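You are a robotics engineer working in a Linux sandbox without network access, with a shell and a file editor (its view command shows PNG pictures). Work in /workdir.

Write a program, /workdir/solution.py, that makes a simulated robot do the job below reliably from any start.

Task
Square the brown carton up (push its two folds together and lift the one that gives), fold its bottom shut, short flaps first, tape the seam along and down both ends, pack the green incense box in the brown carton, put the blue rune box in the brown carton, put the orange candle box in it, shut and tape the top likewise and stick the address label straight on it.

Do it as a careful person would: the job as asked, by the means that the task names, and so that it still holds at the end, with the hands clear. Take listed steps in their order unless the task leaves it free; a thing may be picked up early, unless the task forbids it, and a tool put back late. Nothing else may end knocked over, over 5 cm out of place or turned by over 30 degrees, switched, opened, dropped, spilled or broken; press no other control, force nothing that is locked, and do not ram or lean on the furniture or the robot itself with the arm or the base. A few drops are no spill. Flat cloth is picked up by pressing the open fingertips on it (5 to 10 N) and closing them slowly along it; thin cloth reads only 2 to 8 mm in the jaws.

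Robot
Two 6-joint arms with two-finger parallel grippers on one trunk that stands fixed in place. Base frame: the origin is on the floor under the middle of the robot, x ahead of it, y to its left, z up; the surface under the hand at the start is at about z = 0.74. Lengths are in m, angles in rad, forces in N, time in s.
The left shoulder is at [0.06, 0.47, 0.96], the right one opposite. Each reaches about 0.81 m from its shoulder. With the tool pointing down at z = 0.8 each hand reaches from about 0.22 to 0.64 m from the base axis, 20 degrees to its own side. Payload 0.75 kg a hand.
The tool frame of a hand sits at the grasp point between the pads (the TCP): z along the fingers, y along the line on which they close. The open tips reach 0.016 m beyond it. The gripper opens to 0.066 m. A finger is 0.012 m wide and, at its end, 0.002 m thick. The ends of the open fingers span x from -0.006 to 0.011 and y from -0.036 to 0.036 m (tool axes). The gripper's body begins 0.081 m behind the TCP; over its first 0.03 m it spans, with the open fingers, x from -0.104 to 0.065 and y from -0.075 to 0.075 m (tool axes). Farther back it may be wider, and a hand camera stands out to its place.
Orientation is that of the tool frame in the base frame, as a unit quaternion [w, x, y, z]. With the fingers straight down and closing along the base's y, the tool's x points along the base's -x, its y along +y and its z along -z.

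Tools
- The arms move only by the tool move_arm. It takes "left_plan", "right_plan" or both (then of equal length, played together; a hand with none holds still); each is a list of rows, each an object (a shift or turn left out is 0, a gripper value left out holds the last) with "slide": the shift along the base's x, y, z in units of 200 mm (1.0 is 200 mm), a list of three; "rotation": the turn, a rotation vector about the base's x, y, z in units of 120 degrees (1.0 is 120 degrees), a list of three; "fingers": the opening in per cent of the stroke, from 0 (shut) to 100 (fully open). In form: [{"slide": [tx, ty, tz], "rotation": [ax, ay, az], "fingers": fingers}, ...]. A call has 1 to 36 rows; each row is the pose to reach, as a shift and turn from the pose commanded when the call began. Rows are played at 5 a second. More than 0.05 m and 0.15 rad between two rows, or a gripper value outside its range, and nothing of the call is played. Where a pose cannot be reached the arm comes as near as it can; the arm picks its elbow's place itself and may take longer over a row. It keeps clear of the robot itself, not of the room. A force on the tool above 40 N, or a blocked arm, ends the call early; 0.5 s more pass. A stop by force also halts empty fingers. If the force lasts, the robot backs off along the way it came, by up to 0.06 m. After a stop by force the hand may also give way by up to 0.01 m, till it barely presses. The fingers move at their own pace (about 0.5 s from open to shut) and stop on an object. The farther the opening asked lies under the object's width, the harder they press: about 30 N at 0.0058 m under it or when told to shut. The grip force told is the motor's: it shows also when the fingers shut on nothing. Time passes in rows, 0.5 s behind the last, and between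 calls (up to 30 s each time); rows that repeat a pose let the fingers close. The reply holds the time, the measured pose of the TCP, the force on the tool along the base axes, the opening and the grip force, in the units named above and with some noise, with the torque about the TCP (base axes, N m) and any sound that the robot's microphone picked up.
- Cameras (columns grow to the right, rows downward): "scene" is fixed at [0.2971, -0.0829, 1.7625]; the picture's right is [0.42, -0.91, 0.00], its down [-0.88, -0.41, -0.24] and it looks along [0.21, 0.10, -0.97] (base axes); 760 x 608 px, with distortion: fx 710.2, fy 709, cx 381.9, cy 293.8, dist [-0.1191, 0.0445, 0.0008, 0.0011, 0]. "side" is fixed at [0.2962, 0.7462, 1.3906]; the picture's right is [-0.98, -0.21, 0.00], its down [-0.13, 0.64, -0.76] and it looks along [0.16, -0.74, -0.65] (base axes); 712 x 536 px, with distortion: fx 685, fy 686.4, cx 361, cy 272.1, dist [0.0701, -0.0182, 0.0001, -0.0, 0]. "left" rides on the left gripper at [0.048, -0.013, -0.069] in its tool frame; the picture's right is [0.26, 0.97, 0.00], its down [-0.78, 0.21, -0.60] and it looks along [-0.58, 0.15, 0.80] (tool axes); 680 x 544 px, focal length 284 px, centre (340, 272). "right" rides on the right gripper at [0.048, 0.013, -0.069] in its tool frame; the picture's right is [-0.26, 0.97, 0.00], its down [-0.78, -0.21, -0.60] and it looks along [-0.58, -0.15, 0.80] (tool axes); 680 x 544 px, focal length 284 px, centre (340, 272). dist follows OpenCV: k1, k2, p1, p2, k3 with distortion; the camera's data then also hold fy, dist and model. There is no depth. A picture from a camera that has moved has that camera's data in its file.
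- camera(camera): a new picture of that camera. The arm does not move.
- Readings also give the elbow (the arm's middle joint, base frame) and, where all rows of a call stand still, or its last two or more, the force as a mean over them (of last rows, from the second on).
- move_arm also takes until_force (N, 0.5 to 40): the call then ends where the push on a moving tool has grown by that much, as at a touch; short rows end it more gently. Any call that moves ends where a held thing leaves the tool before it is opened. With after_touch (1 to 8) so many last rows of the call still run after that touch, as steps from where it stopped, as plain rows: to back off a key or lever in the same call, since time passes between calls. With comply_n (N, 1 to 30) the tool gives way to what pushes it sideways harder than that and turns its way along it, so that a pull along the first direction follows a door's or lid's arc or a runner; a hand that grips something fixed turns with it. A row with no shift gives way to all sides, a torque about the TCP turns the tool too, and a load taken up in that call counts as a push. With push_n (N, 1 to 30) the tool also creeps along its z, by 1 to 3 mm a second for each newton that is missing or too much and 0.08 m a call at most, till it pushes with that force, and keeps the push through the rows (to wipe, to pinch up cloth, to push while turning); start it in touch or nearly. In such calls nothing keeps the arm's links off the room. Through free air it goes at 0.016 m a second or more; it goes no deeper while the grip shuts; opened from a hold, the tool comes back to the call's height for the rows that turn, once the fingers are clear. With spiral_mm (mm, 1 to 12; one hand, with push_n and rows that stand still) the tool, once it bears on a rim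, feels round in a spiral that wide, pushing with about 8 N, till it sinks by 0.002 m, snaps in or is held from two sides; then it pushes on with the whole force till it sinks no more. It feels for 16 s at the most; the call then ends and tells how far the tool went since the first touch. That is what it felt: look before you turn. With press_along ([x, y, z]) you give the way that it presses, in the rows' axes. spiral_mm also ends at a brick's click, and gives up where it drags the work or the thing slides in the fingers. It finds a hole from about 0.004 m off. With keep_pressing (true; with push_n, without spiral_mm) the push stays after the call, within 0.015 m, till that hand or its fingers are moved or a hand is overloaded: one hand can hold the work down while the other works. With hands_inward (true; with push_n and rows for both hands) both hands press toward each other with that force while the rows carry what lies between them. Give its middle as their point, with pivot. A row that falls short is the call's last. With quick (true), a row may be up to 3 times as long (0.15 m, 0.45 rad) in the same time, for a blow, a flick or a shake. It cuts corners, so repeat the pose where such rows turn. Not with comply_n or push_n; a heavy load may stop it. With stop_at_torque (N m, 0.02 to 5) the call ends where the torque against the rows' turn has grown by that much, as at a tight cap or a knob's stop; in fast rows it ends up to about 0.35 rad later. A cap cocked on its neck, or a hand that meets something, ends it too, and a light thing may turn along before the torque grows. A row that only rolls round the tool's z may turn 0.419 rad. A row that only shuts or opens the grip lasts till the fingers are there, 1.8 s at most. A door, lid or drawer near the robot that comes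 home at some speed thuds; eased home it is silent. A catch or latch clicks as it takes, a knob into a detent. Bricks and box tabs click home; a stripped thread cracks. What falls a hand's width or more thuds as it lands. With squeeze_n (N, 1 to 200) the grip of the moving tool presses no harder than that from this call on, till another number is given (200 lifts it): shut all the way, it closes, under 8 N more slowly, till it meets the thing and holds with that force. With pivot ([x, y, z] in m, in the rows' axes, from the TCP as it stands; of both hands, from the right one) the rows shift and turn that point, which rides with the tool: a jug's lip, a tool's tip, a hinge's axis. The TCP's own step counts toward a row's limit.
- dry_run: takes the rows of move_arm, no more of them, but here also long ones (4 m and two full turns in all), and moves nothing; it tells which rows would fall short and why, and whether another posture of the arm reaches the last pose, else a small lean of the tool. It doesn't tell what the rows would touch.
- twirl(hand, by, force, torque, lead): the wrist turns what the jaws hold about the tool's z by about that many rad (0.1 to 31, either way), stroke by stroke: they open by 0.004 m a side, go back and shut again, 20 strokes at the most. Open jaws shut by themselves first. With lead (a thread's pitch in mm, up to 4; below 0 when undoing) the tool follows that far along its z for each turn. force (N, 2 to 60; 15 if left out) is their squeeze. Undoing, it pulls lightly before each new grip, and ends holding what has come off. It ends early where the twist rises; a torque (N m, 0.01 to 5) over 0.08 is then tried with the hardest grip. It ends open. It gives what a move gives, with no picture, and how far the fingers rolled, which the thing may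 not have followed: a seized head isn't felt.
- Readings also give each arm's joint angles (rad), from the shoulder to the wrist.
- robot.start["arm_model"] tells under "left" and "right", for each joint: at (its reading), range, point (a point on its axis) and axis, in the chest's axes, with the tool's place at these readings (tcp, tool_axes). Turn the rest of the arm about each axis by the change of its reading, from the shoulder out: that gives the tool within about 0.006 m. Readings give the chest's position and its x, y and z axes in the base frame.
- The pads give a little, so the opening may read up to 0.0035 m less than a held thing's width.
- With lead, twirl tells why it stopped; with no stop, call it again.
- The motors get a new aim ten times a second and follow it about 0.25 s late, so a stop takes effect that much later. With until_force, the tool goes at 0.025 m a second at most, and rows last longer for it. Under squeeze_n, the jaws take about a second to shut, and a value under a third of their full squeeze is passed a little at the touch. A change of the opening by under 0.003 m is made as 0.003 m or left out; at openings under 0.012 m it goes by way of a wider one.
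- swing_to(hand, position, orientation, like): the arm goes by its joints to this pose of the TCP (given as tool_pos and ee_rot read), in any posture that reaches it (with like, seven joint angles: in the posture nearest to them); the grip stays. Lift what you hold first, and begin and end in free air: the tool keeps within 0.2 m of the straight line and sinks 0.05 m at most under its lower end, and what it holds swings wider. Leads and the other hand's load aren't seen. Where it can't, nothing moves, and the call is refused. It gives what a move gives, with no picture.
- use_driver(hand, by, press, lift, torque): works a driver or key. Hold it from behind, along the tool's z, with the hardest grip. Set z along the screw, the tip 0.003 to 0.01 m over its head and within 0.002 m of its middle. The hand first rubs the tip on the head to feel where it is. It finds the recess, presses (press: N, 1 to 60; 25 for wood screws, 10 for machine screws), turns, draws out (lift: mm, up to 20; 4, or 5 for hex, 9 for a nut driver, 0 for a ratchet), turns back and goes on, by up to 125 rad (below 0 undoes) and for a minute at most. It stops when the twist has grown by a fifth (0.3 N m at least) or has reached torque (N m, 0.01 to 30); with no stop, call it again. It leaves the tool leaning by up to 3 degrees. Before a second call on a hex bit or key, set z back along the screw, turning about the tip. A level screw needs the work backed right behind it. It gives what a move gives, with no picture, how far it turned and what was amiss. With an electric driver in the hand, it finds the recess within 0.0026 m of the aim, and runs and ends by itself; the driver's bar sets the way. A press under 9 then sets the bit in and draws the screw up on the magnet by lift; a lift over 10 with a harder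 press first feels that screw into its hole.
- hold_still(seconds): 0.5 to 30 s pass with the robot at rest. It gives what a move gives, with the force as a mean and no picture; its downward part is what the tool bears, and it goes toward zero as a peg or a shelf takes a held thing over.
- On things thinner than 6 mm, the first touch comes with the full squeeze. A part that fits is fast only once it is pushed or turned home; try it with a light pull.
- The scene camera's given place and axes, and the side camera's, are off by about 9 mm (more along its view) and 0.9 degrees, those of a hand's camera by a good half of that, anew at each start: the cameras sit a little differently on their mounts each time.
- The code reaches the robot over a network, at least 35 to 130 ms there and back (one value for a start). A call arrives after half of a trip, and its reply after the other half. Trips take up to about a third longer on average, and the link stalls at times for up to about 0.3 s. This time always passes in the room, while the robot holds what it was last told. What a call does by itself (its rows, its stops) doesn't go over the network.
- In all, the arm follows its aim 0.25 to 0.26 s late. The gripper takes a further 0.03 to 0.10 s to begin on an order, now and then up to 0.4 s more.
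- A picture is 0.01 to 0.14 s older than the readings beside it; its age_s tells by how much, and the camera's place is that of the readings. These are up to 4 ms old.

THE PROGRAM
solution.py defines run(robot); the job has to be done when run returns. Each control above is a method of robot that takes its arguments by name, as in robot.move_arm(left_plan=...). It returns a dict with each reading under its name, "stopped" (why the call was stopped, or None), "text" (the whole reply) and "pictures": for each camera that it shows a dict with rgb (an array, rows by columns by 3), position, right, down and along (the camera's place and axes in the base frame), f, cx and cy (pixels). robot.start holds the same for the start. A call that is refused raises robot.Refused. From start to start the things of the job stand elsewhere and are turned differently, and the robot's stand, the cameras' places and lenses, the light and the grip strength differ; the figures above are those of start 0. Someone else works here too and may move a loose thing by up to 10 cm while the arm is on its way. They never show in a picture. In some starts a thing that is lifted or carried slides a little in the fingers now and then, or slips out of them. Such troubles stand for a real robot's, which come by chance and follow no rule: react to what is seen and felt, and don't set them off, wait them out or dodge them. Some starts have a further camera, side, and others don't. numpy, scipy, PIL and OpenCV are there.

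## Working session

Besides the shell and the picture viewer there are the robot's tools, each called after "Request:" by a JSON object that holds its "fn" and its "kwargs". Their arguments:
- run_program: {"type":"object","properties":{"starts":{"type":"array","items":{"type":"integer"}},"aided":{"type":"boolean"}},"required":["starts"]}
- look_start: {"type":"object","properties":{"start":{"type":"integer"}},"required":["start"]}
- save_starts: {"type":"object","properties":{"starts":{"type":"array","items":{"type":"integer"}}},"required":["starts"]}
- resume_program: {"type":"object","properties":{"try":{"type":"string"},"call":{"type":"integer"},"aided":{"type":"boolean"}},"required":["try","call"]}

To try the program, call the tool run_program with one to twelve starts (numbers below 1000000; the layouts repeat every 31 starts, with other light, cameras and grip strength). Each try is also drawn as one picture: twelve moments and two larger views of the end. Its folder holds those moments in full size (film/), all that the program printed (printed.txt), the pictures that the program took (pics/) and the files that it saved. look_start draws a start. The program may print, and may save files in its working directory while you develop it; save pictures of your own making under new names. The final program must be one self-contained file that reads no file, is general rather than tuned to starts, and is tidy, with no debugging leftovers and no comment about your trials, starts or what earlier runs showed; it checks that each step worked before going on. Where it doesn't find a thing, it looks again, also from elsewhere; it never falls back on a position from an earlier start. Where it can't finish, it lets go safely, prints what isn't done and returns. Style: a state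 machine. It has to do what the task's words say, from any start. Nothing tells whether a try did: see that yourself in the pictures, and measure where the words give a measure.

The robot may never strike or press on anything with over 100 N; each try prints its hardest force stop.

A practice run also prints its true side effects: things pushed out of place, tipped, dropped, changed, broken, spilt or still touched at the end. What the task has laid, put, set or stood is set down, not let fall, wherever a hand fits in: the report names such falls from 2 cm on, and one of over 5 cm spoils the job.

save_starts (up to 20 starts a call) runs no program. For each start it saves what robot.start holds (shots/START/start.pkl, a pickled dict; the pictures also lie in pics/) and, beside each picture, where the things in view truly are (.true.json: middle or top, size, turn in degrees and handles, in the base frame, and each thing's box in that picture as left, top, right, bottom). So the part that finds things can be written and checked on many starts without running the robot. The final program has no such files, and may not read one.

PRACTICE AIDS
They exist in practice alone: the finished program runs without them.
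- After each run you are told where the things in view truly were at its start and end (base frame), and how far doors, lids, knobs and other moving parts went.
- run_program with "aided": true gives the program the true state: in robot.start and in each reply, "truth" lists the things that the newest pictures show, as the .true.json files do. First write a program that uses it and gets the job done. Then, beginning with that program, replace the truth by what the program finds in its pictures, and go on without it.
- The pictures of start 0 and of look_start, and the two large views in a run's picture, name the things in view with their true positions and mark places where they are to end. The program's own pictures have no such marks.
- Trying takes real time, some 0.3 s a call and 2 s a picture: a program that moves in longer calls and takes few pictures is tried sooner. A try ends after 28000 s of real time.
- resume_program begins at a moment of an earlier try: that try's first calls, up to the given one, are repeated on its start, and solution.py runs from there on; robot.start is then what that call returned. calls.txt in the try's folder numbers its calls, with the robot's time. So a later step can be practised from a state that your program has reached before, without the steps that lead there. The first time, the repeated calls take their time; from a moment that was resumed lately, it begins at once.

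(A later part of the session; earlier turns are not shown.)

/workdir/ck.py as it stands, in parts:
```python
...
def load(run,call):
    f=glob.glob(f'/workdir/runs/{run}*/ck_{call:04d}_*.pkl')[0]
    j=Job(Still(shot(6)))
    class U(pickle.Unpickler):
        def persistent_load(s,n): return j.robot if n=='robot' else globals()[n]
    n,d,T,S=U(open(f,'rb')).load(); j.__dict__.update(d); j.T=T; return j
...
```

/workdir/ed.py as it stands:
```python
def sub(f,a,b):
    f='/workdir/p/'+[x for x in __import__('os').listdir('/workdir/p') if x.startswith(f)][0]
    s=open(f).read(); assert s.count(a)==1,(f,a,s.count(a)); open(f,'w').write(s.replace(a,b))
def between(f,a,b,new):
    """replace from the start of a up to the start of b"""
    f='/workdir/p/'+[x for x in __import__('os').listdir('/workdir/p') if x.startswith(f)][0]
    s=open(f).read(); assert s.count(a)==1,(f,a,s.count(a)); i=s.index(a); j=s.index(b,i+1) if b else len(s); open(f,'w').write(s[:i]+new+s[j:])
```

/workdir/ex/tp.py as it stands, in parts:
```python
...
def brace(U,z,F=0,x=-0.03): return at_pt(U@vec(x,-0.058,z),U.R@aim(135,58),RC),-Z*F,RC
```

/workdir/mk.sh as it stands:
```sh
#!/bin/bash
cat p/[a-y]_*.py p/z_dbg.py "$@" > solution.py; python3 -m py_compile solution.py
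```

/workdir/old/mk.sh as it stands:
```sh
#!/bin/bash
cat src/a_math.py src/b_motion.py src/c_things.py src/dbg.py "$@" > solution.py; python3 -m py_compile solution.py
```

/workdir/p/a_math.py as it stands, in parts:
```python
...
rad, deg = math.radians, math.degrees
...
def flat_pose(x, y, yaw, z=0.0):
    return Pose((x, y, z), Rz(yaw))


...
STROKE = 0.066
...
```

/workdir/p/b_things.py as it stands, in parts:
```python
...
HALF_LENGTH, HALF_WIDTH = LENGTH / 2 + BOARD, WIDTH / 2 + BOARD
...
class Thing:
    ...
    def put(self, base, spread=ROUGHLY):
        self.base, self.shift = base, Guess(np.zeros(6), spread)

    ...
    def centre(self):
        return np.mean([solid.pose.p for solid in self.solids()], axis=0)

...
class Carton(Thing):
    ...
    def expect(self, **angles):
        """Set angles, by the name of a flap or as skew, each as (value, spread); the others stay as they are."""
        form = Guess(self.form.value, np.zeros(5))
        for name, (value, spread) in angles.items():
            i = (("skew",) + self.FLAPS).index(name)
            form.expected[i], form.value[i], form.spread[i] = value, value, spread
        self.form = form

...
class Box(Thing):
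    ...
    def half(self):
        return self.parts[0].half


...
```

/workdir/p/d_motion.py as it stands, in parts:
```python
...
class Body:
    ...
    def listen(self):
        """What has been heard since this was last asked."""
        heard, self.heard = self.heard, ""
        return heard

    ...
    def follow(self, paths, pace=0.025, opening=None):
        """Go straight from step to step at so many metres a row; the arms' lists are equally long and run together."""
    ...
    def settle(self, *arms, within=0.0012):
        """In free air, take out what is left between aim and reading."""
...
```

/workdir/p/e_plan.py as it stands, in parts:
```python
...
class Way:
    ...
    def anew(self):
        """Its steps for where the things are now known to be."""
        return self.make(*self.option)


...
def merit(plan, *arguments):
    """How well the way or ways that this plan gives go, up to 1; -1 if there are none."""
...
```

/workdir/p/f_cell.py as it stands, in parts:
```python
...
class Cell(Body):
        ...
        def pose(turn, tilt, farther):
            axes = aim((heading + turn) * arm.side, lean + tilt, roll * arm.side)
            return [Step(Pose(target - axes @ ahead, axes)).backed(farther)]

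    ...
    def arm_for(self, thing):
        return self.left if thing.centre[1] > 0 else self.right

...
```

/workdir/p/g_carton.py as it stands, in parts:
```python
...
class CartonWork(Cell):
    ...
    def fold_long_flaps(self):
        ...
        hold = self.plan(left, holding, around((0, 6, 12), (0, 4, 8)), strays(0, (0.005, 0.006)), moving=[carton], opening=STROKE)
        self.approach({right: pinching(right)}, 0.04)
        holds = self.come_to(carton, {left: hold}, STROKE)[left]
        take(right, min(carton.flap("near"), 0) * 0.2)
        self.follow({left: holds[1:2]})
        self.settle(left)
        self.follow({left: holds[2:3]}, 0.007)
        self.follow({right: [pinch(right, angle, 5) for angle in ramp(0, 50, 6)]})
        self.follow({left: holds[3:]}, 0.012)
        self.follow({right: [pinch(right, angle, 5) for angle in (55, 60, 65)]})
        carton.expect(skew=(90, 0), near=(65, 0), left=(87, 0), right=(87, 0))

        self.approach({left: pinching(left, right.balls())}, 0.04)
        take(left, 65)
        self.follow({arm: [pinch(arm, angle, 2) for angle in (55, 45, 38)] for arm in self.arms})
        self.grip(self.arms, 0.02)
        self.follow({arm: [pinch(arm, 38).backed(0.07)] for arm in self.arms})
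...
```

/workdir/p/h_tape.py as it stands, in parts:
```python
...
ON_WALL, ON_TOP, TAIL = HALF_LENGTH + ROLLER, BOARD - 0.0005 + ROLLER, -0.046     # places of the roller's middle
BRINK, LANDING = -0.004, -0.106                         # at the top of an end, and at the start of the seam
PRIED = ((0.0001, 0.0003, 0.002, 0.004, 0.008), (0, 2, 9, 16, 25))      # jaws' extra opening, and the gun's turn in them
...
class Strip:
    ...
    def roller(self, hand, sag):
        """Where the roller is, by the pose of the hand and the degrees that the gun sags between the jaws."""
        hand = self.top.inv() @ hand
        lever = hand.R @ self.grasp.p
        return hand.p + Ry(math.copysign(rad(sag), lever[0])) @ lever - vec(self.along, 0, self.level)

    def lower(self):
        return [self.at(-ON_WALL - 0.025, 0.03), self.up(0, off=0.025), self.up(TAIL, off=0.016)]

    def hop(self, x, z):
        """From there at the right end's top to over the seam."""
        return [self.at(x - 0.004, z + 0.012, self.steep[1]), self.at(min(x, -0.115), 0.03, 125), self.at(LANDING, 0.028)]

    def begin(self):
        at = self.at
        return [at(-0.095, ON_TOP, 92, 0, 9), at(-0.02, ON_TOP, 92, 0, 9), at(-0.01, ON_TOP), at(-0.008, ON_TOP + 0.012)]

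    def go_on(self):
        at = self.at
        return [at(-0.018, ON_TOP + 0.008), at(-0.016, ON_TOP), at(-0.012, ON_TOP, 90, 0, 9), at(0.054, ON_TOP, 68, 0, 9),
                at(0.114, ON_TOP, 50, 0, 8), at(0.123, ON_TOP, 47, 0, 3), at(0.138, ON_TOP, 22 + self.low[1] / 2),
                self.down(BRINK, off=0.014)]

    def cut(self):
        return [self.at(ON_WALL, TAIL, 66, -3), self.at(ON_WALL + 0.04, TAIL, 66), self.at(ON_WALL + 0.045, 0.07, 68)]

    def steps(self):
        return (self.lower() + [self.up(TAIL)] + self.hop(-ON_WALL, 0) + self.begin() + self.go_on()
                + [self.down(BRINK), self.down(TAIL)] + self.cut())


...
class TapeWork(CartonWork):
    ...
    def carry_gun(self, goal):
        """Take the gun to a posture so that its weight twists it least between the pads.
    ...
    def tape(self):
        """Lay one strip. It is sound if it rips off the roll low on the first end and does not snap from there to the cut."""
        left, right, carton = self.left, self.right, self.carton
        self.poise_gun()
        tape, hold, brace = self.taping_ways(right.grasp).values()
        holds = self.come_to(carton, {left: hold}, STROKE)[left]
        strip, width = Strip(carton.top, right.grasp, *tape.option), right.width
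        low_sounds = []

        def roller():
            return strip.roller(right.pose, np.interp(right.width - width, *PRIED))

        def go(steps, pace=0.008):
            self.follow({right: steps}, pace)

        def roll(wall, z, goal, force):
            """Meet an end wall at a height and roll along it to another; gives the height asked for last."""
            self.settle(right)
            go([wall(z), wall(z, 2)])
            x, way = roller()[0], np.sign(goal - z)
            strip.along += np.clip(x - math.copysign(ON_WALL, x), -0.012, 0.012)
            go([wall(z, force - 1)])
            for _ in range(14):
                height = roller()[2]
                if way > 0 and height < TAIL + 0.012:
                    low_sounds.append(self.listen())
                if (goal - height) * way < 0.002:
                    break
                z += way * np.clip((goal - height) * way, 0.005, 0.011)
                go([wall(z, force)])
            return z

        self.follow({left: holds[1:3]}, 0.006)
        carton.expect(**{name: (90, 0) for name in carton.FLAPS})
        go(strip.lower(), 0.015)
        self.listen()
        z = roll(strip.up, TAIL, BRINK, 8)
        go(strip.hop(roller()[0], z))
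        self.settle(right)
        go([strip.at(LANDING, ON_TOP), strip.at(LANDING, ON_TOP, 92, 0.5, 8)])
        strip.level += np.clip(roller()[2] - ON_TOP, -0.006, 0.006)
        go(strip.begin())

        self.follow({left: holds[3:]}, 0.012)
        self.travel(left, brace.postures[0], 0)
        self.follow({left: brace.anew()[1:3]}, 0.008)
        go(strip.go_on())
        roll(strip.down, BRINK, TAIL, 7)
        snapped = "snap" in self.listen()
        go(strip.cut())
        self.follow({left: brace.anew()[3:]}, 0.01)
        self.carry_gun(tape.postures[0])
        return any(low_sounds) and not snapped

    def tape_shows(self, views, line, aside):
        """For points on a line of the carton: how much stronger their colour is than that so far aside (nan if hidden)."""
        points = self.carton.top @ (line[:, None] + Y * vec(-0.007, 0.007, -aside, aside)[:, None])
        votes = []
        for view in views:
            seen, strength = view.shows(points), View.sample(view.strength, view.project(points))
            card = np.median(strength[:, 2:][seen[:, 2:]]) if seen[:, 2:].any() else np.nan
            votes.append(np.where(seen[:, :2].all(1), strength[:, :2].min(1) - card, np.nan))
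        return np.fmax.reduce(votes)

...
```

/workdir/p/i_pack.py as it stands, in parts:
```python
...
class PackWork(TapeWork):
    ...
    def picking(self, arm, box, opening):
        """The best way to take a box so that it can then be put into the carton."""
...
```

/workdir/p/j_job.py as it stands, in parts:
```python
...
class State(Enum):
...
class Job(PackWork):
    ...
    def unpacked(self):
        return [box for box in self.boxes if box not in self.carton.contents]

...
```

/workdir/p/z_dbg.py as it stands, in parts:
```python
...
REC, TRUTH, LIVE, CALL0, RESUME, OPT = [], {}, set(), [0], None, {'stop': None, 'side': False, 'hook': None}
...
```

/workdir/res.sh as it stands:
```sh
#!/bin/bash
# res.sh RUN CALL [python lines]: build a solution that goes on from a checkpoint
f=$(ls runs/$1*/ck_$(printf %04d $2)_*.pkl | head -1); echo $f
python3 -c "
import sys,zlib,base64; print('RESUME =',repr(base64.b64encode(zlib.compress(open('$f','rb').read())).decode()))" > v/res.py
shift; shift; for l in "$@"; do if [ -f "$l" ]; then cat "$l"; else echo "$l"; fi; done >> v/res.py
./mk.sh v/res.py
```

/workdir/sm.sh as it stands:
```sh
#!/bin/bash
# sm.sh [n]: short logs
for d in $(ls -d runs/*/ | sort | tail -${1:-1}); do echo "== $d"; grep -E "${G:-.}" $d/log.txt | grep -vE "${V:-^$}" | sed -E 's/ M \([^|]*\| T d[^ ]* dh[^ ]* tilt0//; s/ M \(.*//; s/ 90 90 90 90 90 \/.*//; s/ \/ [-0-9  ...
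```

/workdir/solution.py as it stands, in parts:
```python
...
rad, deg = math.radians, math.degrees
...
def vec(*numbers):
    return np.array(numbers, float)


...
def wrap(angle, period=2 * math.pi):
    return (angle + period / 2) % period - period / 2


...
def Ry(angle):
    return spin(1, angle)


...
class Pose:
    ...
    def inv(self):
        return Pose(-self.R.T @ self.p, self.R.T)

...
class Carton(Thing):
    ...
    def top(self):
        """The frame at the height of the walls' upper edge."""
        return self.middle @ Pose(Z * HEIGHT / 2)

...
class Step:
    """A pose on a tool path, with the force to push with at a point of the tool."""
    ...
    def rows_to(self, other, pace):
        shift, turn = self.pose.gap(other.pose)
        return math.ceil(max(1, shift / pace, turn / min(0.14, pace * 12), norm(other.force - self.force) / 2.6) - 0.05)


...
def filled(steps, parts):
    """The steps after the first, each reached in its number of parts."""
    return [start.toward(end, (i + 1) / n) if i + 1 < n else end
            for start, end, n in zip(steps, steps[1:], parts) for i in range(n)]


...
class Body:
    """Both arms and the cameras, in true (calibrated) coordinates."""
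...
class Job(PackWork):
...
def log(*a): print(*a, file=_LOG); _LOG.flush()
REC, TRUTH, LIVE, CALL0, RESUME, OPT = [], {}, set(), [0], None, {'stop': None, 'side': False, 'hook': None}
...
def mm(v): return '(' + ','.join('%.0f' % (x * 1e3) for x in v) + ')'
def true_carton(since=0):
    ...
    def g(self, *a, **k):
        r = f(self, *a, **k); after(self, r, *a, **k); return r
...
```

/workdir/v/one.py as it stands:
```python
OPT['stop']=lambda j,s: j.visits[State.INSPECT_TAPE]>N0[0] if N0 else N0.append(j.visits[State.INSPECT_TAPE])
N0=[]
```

```bash
cd /workdir && cat > v/ft.py <<'EOF'
import sys as _sys, linecache
_fo = Body.follow
FT = {'lines': (), 'pace': 0.008, 'quiet': True, 'stop': None, 'out': []}
def gun_line(j, h):
    a = j.right; U = j.carton.top.inv(); g = TRUTH.get('red tape gun'); tc = true_carton(0); M = U @ a.pose @ a.grasp
    c, hd = U @ vec(*g['centre']), U @ vec(*g['handles'][0]); d, m = c - hd, M.R @ vec(0.094, 0.018, 0); th = wrap(math.atan2(d[0], d[2]) - math.atan2(m[0], m[2]))
    r = c + Ry(th) @ M.R @ vec(0.141, -0.05, 0); r[1] += (d - m)[1] * 1.5; car = U @ tc[0].p + Z * 0.0505 if tc else np.zeros(3)
    x = Ry(th) @ M.R @ X; fl = tc[2]['top' if j.carton.bottom_shut else 'bottom'] if tc else []
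    return f"w{a.width * 1e3:.1f} est{mm(M.p)} true{mm(r - car)} s{180 - deg(math.atan2(-x[2], x[0])):.0f} t{deg(th):.0f} " + ' '.join('%.0f' % f for f in fl[2:]) + ' ' + j.heard[h:].replace('rip', 'r').replace(', ', '')
def _dfo(j, paths, pace=0.025, *a, **k):
    f = _sys._getframe(1)
    if f.f_code.co_name != 'go' or j.right.thing is not j.gun: return _fo(j, paths, pace, *a, **k)
    line = SRC[f.f_back.f_lineno - 1].strip(); arm = j.right
    if any(w in line for w in FT['lines']):
        steps = [Step(arm.aim, arm.force)] + paths[arm]; log('  ', line[:50])
        for s in filled(steps, [p.rows_to(q, FT['pace']) for p, q in zip(steps, steps[1:])]):
            h = len(j.heard); _fo(j, {arm: [s]}, 0.05); log('     ', gun_line(j, h))
    else:
        h = len(j.heard); _fo(j, paths, pace, *a, **k)
        if not FT['quiet']: log('  ', line[:30], gun_line(j, h))
    if FT['stop'] and FT['stop'] in line: raise Halt
Body.follow = _dfo
SRC = open(__file__).read().split('\n')
EOF
./res.sh 091_start108 296 v/ft.py "FT.update(lines=('begin',),quiet=False,stop='go_on')"; grep -n "__file__" solution.py | head
```

```text
runs/091_start108/ck_0296_TAPE.pkl
2867:SRC = open(__file__).read().split('\n')
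```

Request:
{"fn": "resume_program", "kwargs": {"try": "091_start108", "call": 296, "aided": true}}

```text
start 108: the program ran to its end; ended at 651 s after 56 calls; force stops 0; side effects: order carton back bottom is still touched; order gun is still touched; picture: runs/092_start108/film.png
truly, at the start (base frame, m): brown carton middle [0.415, 0.035, 0.742], turned -90.0 degrees; green incense box middle [0.54, 0.415, 0.762], turned 178.0 degrees; brown carton inside top [0.37, 0.035, 0.818], turned -90.0 degrees; blue rune box middle [0.52, -0.302, 0.765], turned -173.0 degrees; orange candle box middle [0.556, -0.397, 0.774], turned -162.0 degrees; address label middle [0.528, 0.28, 0.824], turned 175.0 degrees; label feeder middle [0.525, 0.254, 0.786], turned 175.0 degrees; brown carton left wall middle [0.415, 0.07, 0.748], turned to 2.0 degrees (shut 90.0, open 0.0); brown carton left bottom flap middle [0.33, 0.07, 0.748], turned to 0.0 degrees (shut 90.0, open 0.0); order board middle [0.531, 0.315, 0.744], turned 175.0 degrees; brown carton left top flap middle [0.5, 0.07, 0.748], turned to 0.0 degrees (shut 90.0, open 0.0); brown carton back bottom flap middle [0.326, -0.115, 0.751], turned to 0.0 degrees (shut 90.0, open 0.0); brown carton front bottom flap middle [0.326, 0.035, 0.742], turned to 0.0 degrees (shut 90.0, open 0.0); brown carton right bottom flap middle [0.33, -0.15, 0.744], turned to -0.0 degrees (shut 90.0, open 0.0); brown carton front top flap middle [0.504, 0.035, 0.742], turned to 0.0 degrees (shut 90.0, open 0.0); brown carton back wall middle [0.415, -0.115, 0.751], turned to 178.0 degrees (shut 90.0, open 0.0)
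truly, at the end (base frame, m): brown carton middle [0.391, -0.118, 0.866], turned -55.0 degrees; green incense box middle [0.54, 0.415, 0.762], turned 178.0 degrees; brown carton inside top [0.454, -0.074, 0.911], turned -55.0 degrees; blue rune box middle [0.52, -0.302, 0.765], turned -173.0 degrees; orange candle box middle [0.556, -0.397, 0.774], turned -162.0 degrees; address label middle [0.528, 0.28, 0.824], turned 175.0 degrees; brown carton back bottom flap middle [0.486, -0.052, 0.917], turned to 90.3 degrees (shut 90.0, open 0.0); brown carton back wall middle [0.518, -0.03, 0.866], turned to 90.1 degrees (shut 90.0, open 0.0); red tape gun middle [0.296, 0.16, 0.955], turned -49.0 degrees; brown carton left bottom flap middle [0.412, -0.014, 0.913], turned to 90.0 degrees (shut 90.0, open 0.0); brown carton front bottom flap middle [0.423, -0.096, 0.917], turned to 90.2 degrees (shut 90.0, open 0.0); brown carton left wall middle [0.391, 0.018, 0.866], turned to 89.9 degrees (shut 90.0, open 0.0); brown carton right bottom flap middle [0.496, -0.135, 0.913], turned to 90.0 degrees (shut 90.0, open 0.0); brown carton back top flap middle [0.517, -0.031, 0.778], turned to 0.6 degrees (shut 90.0, open 0.0); brown carton right wall middle [0.518, -0.166, 0.866], turned to 89.9 degrees (shut 90.0, open 0.0); brown carton left top flap middle [0.391, 0.018, 0.781], turned to 0.0 degrees (shut 90.0, open 0.0)
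truly, parts that move: brown carton left wall turns from 90 (shut) to 0 (open) degrees: 2 at the start, 2 to 109.4 on the way, 89.9 at the end; brown carton left bottom flap turns from 90 (shut) to 0 (open) degrees: 0 at the start, -21.1 to 94.4 on the way, 90 at the end; brown carton left top flap turns from 90 (shut) to 0 (open) degrees: 0 at the start, 0 to 0 on the way, 0 at the end; brown carton back bottom flap turns from 90 (shut) to 0 (open) degrees: 0 at the start, -1.4 to 90.3 on the way, 90.3 at the end; brown carton front bottom flap turns from 90 (shut) to 0 (open) degrees: 0 at the start, -1.5 to 90.3 on the way, 90.2 at the end; brown carton right bottom flap turns from 90 (shut) to 0 (open) degrees: -0 at the start, -20.6 to 100.7 on the way, 90 at the end; brown carton front top flap turns from 90 (shut) to 0 (open) degrees: 0 at the start, -0.2 to 1.2 on the way, 0.3 at the end; brown carton back wall turns from 90 (shut) to 0 (open) degrees: 178 at the start, 70.6 to 178 on the way, 90.1 at the end
```

```bash
cd /workdir && cut -c1-150 runs/092_start108/log.txt
```

```text
   go(strip.lower(), 0.015) w21.6 est(-142,1,-43) true(-137,-0,-40) s163 t-0 90 90 
   go([wall(z), wall(z, 2)]) w21.8 est(-131,-0,-48) true(-126,-1,-47) s162 t-0 90 90 r
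   go([wall(z, force - 1)]) w21.8 est(-130,-1,-47) true(-126,-1,-46) s161 t0 90 90 
   go([wall(z, force)]) w21.8 est(-130,-0,-38) true(-126,0,-42) s163 t2 90 90 
   go([wall(z, force)]) w21.8 est(-130,0,-29) true(-126,1,-34) s166 t2 90 90 r
   go([wall(z, force)]) w21.8 est(-130,1,-19) true(-126,2,-24) s169 t2 90 90 
   go([wall(z, force)]) w21.8 est(-131,1,-8) true(-126,2,-12) s173 t1 90 90 r
   go([wall(z, force)]) w21.8 est(-131,1,-2) true(-127,2,-7) s174 t2 90 90 
   go(strip.hop(roller()[0], z)) w21.8 est(-111,-0,26) true(-109,1,28) s90 t1 90 90 
   go([strip.at(LANDING, ON_TOP), w21.8 est(-120,4,8) true(-117,4,9) s89 t1 90 90 
   go(strip.begin())
      w21.8 est(-121,4,7) true(-117,5,9) s89 t1 90 90 r
      w21.8 est(-121,2,6) true(-117,4,9) s89 t1 90 90 
      w21.8 est(-121,1,6) true(-119,6,8) s88 t1 90 90 
      w22.4 est(-115,-0,8) true(-117,4,9) s87 t3 90 90 
      w22.9 est(-107,-0,9) true(-117,4,9) s84 t5 90 90 
      w23.4 est(-101,-0,10) true(-118,4,9) s82 t7 90 90 
      w23.7 est(-97,-1,10) true(-119,3,9) s80 t9 90 90 
      w24.2 est(-89,-1,11) true(-117,1,9) s78 t11 90 90 
      w25.0 est(-81,-1,11) true(-118,-4,9) s76 t13 90 90 
      w25.5 est(-76,-3,11) true(-117,-8,9) s74 t14 90 90 
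      w26.3 est(-70,-3,11) true(-117,-9,10) s72 t16 90 90 
      w26.8 est(-64,-4,11) true(-116,-11,10) s70 t18 90 90 
      w27.0 est(-61,-4,11) true(-117,-13,10) s70 t19 90 90 
      w27.8 est(-55,-4,12) true(-117,-13,11) s69 t20 90 90 
      w25.5 est(-28,-6,19) true(-69,-18,16) s76 t15 90 90 
      w21.8 est(-19,-4,17) true(-9,-23,15) s93 t-1 90 90 snap
      w21.8 est(-18,-1,17) true(-6,-21,15) s93 t-2 90 90 
      w21.8 est(-16,-0,21) true(-6,-18,20) s93 t-1 90 90 
   go(strip.go_on()) w21.6 est(134,-0,-2) true(138,-18,-3) s356 t-0 90 90 
calls 352 cpu 3
```

```bash
cd /workdir && cat ed.py && grep -n "def make_gun" -A22 p/b_things.py && cat > e1.py <<'EOF'
from ed import *
sub('h','BRINK, LANDING = -0.004, -0.106 ','BRINK, LANDING = -0.007, -0.099 ')
between('h','    def hop(self, x, z):','    def go_on(self):','''    def hop(self, x, z):
        """From there on the right end to over the seam. Pressed round the edge lying flat, the gun would cut its tape."""
        return [self.at(x - 0.005, z, self.steep[1]), self.at(x - 0.006, z + 0.012, self.steep[1] - 15),
                self.at(-ON_WALL + 0.004, 0.03, 120), self.at(LANDING - 0.002, 0.028, 98)]

    def land(self, x):
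        return [self.at(x, ON_TOP, 98), self.at(x + 0.002, ON_TOP, 98, 1.5, 8)]

    def begin(self):
        at = self.at
        return [at(-0.085, ON_TOP, 98, 1, 10), at(-0.02, ON_TOP, 95, 1, 10), at(-0.01, ON_TOP), at(-0.008, ON_TOP + 0.012)]

''')
between('h','        def roll(wall, z, goal, force):','        self.follow({left: holds[3:]}, 0.012)','''        def roll(wall, z, goal, force):
            """Meet an end wall at a height and roll along it to another; gives what is heard up to each height."""
            self.settle(right)
            go([wall(z), wall(z, 2)])
            x, way, sounds = roller()[0], np.sign(goal - z), []
            strip.along += np.clip(x - math.copysign(ON_WALL, x), -0.012, 0.012)
            go([wall(z, force - 1)])
            for _ in range(14):
                height = roller()[2]
                sounds.append((height, self.listen()))
                if (goal - height) * way < 0.003:
                    break
                z += way * np.clip((goal - height) * way * 0.8, 0.004, 0.011)
                go([wall(z, force)])
            return sounds

        self.follow({left: holds[1:3]}, 0.006)
        carton.expect(**{name: (90, 0) for name in carton.FLAPS})
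        go(strip.lower(), 0.015)
        self.listen()
        first = roll(strip.up, TAIL, BRINK, 8)
        go(strip.hop(*roller()[::2]))
        self.settle(right)
        go(strip.land(LANDING))
        if roller()[0] < 0.004 - HALF_LENGTH:
            go([strip.at(LANDING, 0.026, 98)] + strip.land(LANDING + 0.008))
        strip.level += np.clip(roller()[2] - ON_TOP, -0.006, 0.006)
        go(strip.begin())

''')
between('h','        roll(strip.down, BRINK, TAIL, 7)','    def tape_shows','''        last = roll(strip.down, BRINK + 0.002, TAIL + 0.004, 7)
        go(strip.cut())
        self.follow({left: brace.anew()[3:]}, 0.01)
        self.carry_gun(tape.postures[0])
        return (any(sound for height, sound in first if height < TAIL + 0.014)
                and not any("snap" in sound for height, sound in first + last if height > TAIL + 0.014))

''')
sub('h','''        low_sounds = []
''','')
sub('h','self.hop(-ON_WALL, 0) + self.begin()','self.hop(-ON_WALL, BRINK) + self.begin()')
EOF
python3 e1.py && cat > v/x.py <<'EOF'
OPT['stop']=lambda j,s: j.visits[State.RECOVER]>4 or j.visits[s]>{State.TURN:8,State.PICK:7,State.STOW:5,State.TAPE:7,State.INSPECT_TAPE:8}.get(s,4)
EOF
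./res.sh 091_start108 296 v/tt.py v/one.py
```

```text
def sub(f,a,b):
    f='/workdir/p/'+[x for x in __import__('os').listdir('/workdir/p') if x.startswith(f)][0]
    s=open(f).read(); assert s.count(a)==1,(f,a,s.count(a)); open(f,'w').write(s.replace(a,b))
def between(f,a,b,new):
    """replace from the start of a up to the start of b"""
    f='/workdir/p/'+[x for x in __import__('os').listdir('/workdir/p') if x.startswith(f)][0]
    s=open(f).read(); assert s.count(a)==1,(f,a,s.count(a)); i=s.index(a); j=s.index(b,i+1) if b else len(s); open(f,'w').write(s[:i]+new+s[j:])
219:def make_gun():
220-    """The tape gun about its roller: x from the handle to the roller, y to the roll, z up as it lies."""
221-    return Thing("tape gun", [Solid((-0.229, 0.032, 0), (0.129, 0.02, 0.03), "red"),
222-                              Solid((-0.105, 0.059, 0), (0.074, 0.074, 0.05), "red", drum=True),
223-                              Solid((-0.105, 0.059, 0), (0.107, 0.107, 0.048), "tape", drum=True),
224-                              Solid((0, 0, 0), (0.025, 0.025, 0.052), "dark", drum=True),
225-                              Solid((-0.09, 0.02, -0.0275), (0.19, 0.05, 0.003))],
226-                 Pose(Z * (TRAY + 0.029)), weight=5.9, balance=(-0.12, 0.04, 0))
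227-
228-
229-def make_label():
230-    """The label, x from its free end inwards."""
231-    return Thing("address label", [Solid(Pose(), (LABEL_LENGTH, LABEL_WIDTH, 0.0006), "white")], symmetry=math.pi)
232-
233-
234-def make_feeder():
235-    """The feeder about its label."""
236-    return Thing("label feeder", make_label().parts + [Solid((0.03, 0, -0.0385), (0.109, 0.118, 0.073), "dark")],
237-                 Pose(Z * FEEDER_TOP))
238-
239-
240-def make_tray(name, length, width):
241-    return Thing(name, [Solid(Pose(), (length, width, TRAY - TABLE), "card")], Pose(Z * (TRAY + TABLE) / 2), math.pi)
runs/091_start108/ck_0296_TAPE.pkl
```

Request:
{"fn": "resume_program", "kwargs": {"try": "091_start108", "call": 296, "aided": true}}

```text
start 108: the program ran to its end; ended at 668 s after 49 calls; force stops 0; side effects: order gun is still touched; picture: runs/093_start108/film.png
truly, at the start (base frame, m): brown carton middle [0.415, 0.035, 0.742], turned -90.0 degrees; green incense box middle [0.54, 0.415, 0.762], turned 178.0 degrees; brown carton inside top [0.37, 0.035, 0.818], turned -90.0 degrees; blue rune box middle [0.52, -0.302, 0.765], turned -173.0 degrees; orange candle box middle [0.556, -0.397, 0.774], turned -162.0 degrees; address label middle [0.528, 0.28, 0.824], turned 175.0 degrees; label feeder middle [0.525, 0.254, 0.786], turned 175.0 degrees; brown carton left wall middle [0.415, 0.07, 0.748], turned to 2.0 degrees (shut 90.0, open 0.0); brown carton left bottom flap middle [0.33, 0.07, 0.748], turned to 0.0 degrees (shut 90.0, open 0.0); order board middle [0.531, 0.315, 0.744], turned 175.0 degrees; brown carton left top flap middle [0.5, 0.07, 0.748], turned to 0.0 degrees (shut 90.0, open 0.0); brown carton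 back bottom flap middle [0.326, -0.115, 0.751], turned to 0.0 degrees (shut 90.0, open 0.0); brown carton front bottom flap middle [0.326, 0.035, 0.742], turned to 0.0 degrees (shut 90.0, open 0.0); brown carton right bottom flap middle [0.33, -0.15, 0.744], turned to -0.0 degrees (shut 90.0, open 0.0); brown carton front top flap middle [0.504, 0.035, 0.742], turned to 0.0 degrees (shut 90.0, open 0.0); brown carton back wall middle [0.415, -0.115, 0.751], turned to 178.0 degrees (shut 90.0, open 0.0)
truly, at the end (base frame, m): brown carton middle [0.39, -0.117, 0.866], turned -55.0 degrees; green incense box middle [0.54, 0.415, 0.762], turned 178.0 degrees; brown carton inside top [0.453, -0.074, 0.911], turned -55.0 degrees; blue rune box middle [0.52, -0.302, 0.765], turned -173.0 degrees; orange candle box middle [0.556, -0.397, 0.774], turned -162.0 degrees; address label middle [0.528, 0.28, 0.824], turned 175.0 degrees; brown carton back bottom flap middle [0.485, -0.052, 0.917], turned to 90.3 degrees (shut 90.0, open 0.0); red tape gun middle [0.567, -0.24, 1.087], turned 119.0 degrees; brown carton left bottom flap middle [0.412, -0.013, 0.913], turned to 90.0 degrees (shut 90.0, open 0.0); brown carton back wall middle [0.517, -0.03, 0.866], turned to 90.1 degrees (shut 90.0, open 0.0); brown carton front bottom flap middle [0.421, -0.096, 0.917], turned to 90.2 degrees (shut 90.0, open 0.0); brown carton right bottom flap middle [0.495, -0.134, 0.913], turned to 90.0 degrees (shut 90.0, open 0.0); brown carton left wall middle [0.39, 0.018, 0.866], turned to 89.9 degrees (shut 90.0, open 0.0); brown carton right wall middle [0.517, -0.166, 0.866], turned to 89.9 degrees (shut 90.0, open 0.0); brown carton back top flap middle [0.516, -0.03, 0.778],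 turned to 0.3 degrees (shut 90.0, open 0.0); brown carton front top flap middle [0.39, -0.117, 0.778], turned to 0.4 degrees (shut 90.0, open 0.0)
truly, parts that move: brown carton left wall turns from 90 (shut) to 0 (open) degrees: 2 at the start, 2 to 89.9 on the way, 89.9 at the end; brown carton left bottom flap turns from 90 (shut) to 0 (open) degrees: 0 at the start, 0 to 90 on the way, 90 at the end; brown carton left top flap turns from 90 (shut) to 0 (open) degrees: 0 at the start, 0 to 0 on the way, 0 at the end; brown carton back bottom flap turns from 90 (shut) to 0 (open) degrees: 0 at the start, 0 to 90.3 on the way, 90.3 at the end; brown carton front bottom flap turns from 90 (shut) to 0 (open) degrees: 0 at the start, 0 to 90.3 on the way, 90.2 at the end; brown carton right bottom flap turns from 90 (shut) to 0 (open) degrees: -0 at the start, -0 to 90 on the way, 90 at the end; brown carton front top flap turns from 90 (shut) to 0 (open) degrees: 0 at the start, 0 to 0.6 on the way, 0.4 at the end; brown carton back wall turns from 90 (shut) to 0 (open) degrees: 178 at the start, 90.1 to 178 on the way, 90.1 at the end
```

```bash
cd /workdir && ./sm.sh 1
```

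```text
== runs/093_start108/
    (162, 2) -140,-41 -126,-48r -127,-49 -126,-42 -126,-34r -126,-24 -127,-11r -102,27 -96,14r -8,28rr 142,-2rrrrr 126,-14r 126,-11 126,-19r 126,-27 126,-38r 126,-45 184,62S
296 TAPE rg0.59/14(-4,2,-2) cf0.82 OK
calls 345 cpu 3
```

```bash
cd /workdir && export OMP_NUM_THREADS=1 OPENBLAS_NUM_THREADS=1 && cat p/e_plan.py | sed -n 1,123p && cat > t47.py <<'EOF'
exec(open('ck.py').read())
for c in (495,503,515,526,537,548):
    j=load('091_start98',c); b=j.unpacked[0]; arm=j.arm_for(b)
    print(c,b.name,b.centre.round(3),round(deg(b.pose.yaw)),j.T[b.name]['centre'],j.T[b.name]['yaw'],merit(j.picking,arm,b,min(STROKE,2*b.half[1]+0.02)))
EOF
python3 t47.py
```

```text
# ------------------------------------------------------------------ planning

ROOMY = 0.04            # clearances count up to this


def clearance(balls, solids, touchable=(), other=None):
    """For each posture, how far the balls stay from the solids and from other balls. Fingertips may meet the touchable."""
    middles, radii = balls
    room = np.full(middles.shape[:2], ROOMY)
    for solid, first in [(solid, 0) for solid in solids] + [(solid, FINGERTIPS) for solid in touchable]:
        extent = np.abs(solid.pose.R) @ solid.half + ROOMY
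        near = (np.abs(middles - solid.pose.p) < extent + radii[:, None]).all(-1)
        near[:, :first] = False
        if near.any():
            room[near] = np.minimum(room[near], solid.distance(middles[near]) - radii[np.nonzero(near)[1]])
    room = room.min(1)
    if other is not None:
        for i, theirs in enumerate(np.broadcast_to(other[0], (len(middles),) + other[0].shape[1:])):
            room[i] = min(room[i], (cdist(middles[i], theirs) - radii[:, None] - other[1]).min())
    return room


def swept(balls):
    """The balls of many postures as those of one."""
    return balls[0].reshape(1, -1, 3), np.tile(balls[1], len(balls[0]))


class Way:
    """A way of doing a tool path: what made it and with which option, its steps and postures, and how well it goes."""

    def __init__(self, make, option, price, steps, postures):
        self.make, self.option, self.price, self.steps, self.postures = make, option, price, steps, postures
        self.ease, self.room, self.merit = ease(postures), 1.0, 0.0     # room is the share of the clearance that is enough

    def anew(self):
        """Its steps for where the things are now known to be."""
        return self.make(*self.option)


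def best_way(arm, make, options, room, cost=None, least=0.002, enough=0.015, bends=(1, -1)):
    """Among the tool paths make(*option), the best that the arm can follow with room(postures) to spare; else None.

    Of two that both go with ease, the one of less cost(*option) wins.
    """
    best = None
    for price, option in sorted(((cost(*option) if cost else 0, option) for option in options), key=lambda pair: pair[0]):
        if best and best.merit > 0.19 - price:
            break
        steps = make(*option)
        if any(norm(step.pose @ (-Z * HAND_LENGTH) - arm.shoulder) > UPPER_ARM + FOREARM for step in steps):
            continue
        poses = [step.pose for step in steps[:1] + filled(steps, [3] * len(steps))]
        for bend in bends:
            way = Way(make, option, price, steps, arm.ik(poses, bend))
            way.merit = min(way.ease, 0.2) - price - 0.004 * np.abs(way.postures[0] - arm.goal).sum()
            if way.ease > 0 and (best is None or way.merit > best.merit):
                spare = room(way.postures).min()
                way.room, way.merit = spare / enough, way.merit - 25 * max(0, enough - spare)
                if spare > least and (best is None or way.merit > best.merit):
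                    best = way
    return best


def merit(plan, *arguments):
    """How well the way or ways that this plan gives go, up to 1; -1 if there are none."""
    try:
        ways = plan(*arguments)
    except Trouble:
        return -1.0
    ways = [ways] if isinstance(ways, Way) else ways.values()
    return min(min(way.ease / 0.15, way.room, 1.0) for way in ways) * (1 - max(way.price for way in ways))


def best_of(options, value, cost):
    """The option whose value, which is 1 at most, less its cost is greatest; and that value."""
    best = (-np.inf, None, -1.0)
    for option in sorted(options, key=lambda option: cost(*option)):
        if best[0] > 1 - cost(*option):
            break
        worth = value(*option)
        best = max(best, (worth - cost(*option), option, worth), key=lambda entry: entry[0])
    return best[1:]


def route(arm, goal, solids, other, opening, detours):
    """Postures, ending at the goal, between which the joints can turn evenly without meeting anything.

    The detours, each a list of postures, are tried first.
    """
    start, random = arm.goal, np.random.default_rng(0)
    opening = max(arm.width, opening or 0)

    def room(postures):
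        return clearance(arm.balls(postures, opening), solids, (), other)

    ends = np.array([start, goal])
    tight = room(ends)
    tight = np.minimum(tight * 0.7, tight - 0.002)

    def free(a, b):
        postures = np.linspace(a, b, 2 + int((np.abs(b - a) * (14, 14, 11, 5, 6, 3)).sum() * 2))
        need = (tight + 0.03 * np.abs(postures[:, None] - ends).sum(-1)).min(1)
        return (room(postures) > np.minimum(need, 0.02)).all()

    for vias in detours:
        if all(free(a, b) for a, b in zip([start] + vias, vias + [goal])):
            return vias + [goal]
    reached = [[start], [goal]]
    for attempt in range(400):
        for end, near, far in ((0, *reached), (1, *reached[::-1])):
            wild = min(1.0, 0.15 + attempt / 120)
            via = (ends[end] + (ends[1 - end] - ends[end]) * random.uniform(0, 0.5) * random.integers(0, 2, 6)
                   - vec(0, 0.6, 0, 0, 0, 0) * random.uniform(0.1, 1) + random.normal(0, wild, 6) * (0.3, 0.2, 0.4, 1, 0.7, 1))
            via = np.clip(via, RANGE[:, 0], RANGE[:, 1])
            if not free(ends[end], via):
                continue
            near.append(via)
            for partner in [far[0]] + sorted(far[1:], key=lambda q: np.abs(q - via).sum())[:2]:
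                if free(via, partner):
                    return ([via, partner] if end == 0 else [partner, via]) + [goal]
    raise NoWay(f"no free way for the {arm.hand} arm")
495 blue rune box [ 0.722 -0.388  0.765] 106 [0.721, -0.392, 0.765] 105.0 -1.0
503 blue rune box [ 0.669 -0.345  0.765] 105 [0.708, -0.384, 0.765] 105.0 0.42595732827587524
515 blue rune box [ 0.668 -0.324  0.765] 106 [0.697, -0.369, 0.765] 106.0 0.07318625999237804
526 blue rune box [ 0.633 -0.34   0.765] 106 [0.689, -0.367, 0.765] 106.0 0.28763076892609873
537 blue rune box [ 0.634 -0.323  0.765] 106 [0.676, -0.358, 0.765] 107.0 -1.0
548 blue rune box [ 0.637 -0.326  0.765] 107 [0.668, -0.353, 0.765] 108.0 0.1972345951272523
```

```bash
cd /workdir && export OMP_NUM_THREADS=1 OPENBLAS_NUM_THREADS=1 && cat > t47.py <<'EOF'
exec(open('ck.py').read())
for c in (495,503,515,526,537,548):
    j=load('091_start98',c); b=j.unpacked[0]; arm=j.arm_for(b); t=j.T[b.name]; b.put(flat_pose(*t['centre'][:2],rad(t['yaw'])))
    try: w=j.picking(arm,b,min(STROKE,2*b.half[1]+0.02)); print(c,b.centre.round(3),w.option,'ease %.2f room %.2f price %.2f'%(w.ease,w.room,w.price))
    except Trouble as e: print(c,e)
print(j.boxes[2].centre,deg(j.boxes[2].pose.yaw), j.gun.pose.p, deg(j.gun.pose.yaw))
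EOF
python3 t47.py; ls runs/091_start98/pics | tail -12; grep -n "REAR_CORNER\s*=\|TIP\s*=\|TIP,\? .*=" p/*.py | head; grep -n "def aim" -A8 p/a_math.py
```

```text
495 the right arm has no way to do this
503 the right arm has no way to do this
515 the right arm has no way to do this
526 the right arm has no way to do this
537 [ 0.676 -0.358  0.765] (180, 9, 0, 180, np.float64(-0.014875)) ease 0.03 room 2.25 price 0.10
548 [ 0.668 -0.353  0.765] (180, 9, 0, 180, 0) ease 0.09 room 2.16 price 0.09
[ 0.6338 -0.4377  0.774 ] 116.75660434426057 [ 0.4159 -0.3342  0.778 ] -149.05565665281142
570_right.json
570_right.png
575_right.json
575_right.png
577_scene.json
577_scene.png
579_scene.json
579_scene.png
581_right.json
581_right.png
586_right.json
586_right.png
p/a_math.py:154:TIP, FORE_CORNER, REAR_CORNER = vec(0.003, 0, 0.016), vec(-0.003, 0, 0.016), vec(0.0095, 0, 0.016)
p/d_motion.py:91:def touch(frame, point, axes, at=TIP, force=(0, 0, 0)):
127:def aim(heading, lean, roll=0.0):
128-    """Tool axes (angles in degrees): fingers down, leant so that they point towards the heading."""
129-    return Rz(rad(heading)) @ Ry(rad(180 - lean)) @ Rz(rad(roll))
130-
131-
132-class Guess:
133-    """Numbers to be estimated: what is expected, how far off that may be (0: fixed) and the best value so far."""
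134-
135-    def __init__(self, expected, spread):
```

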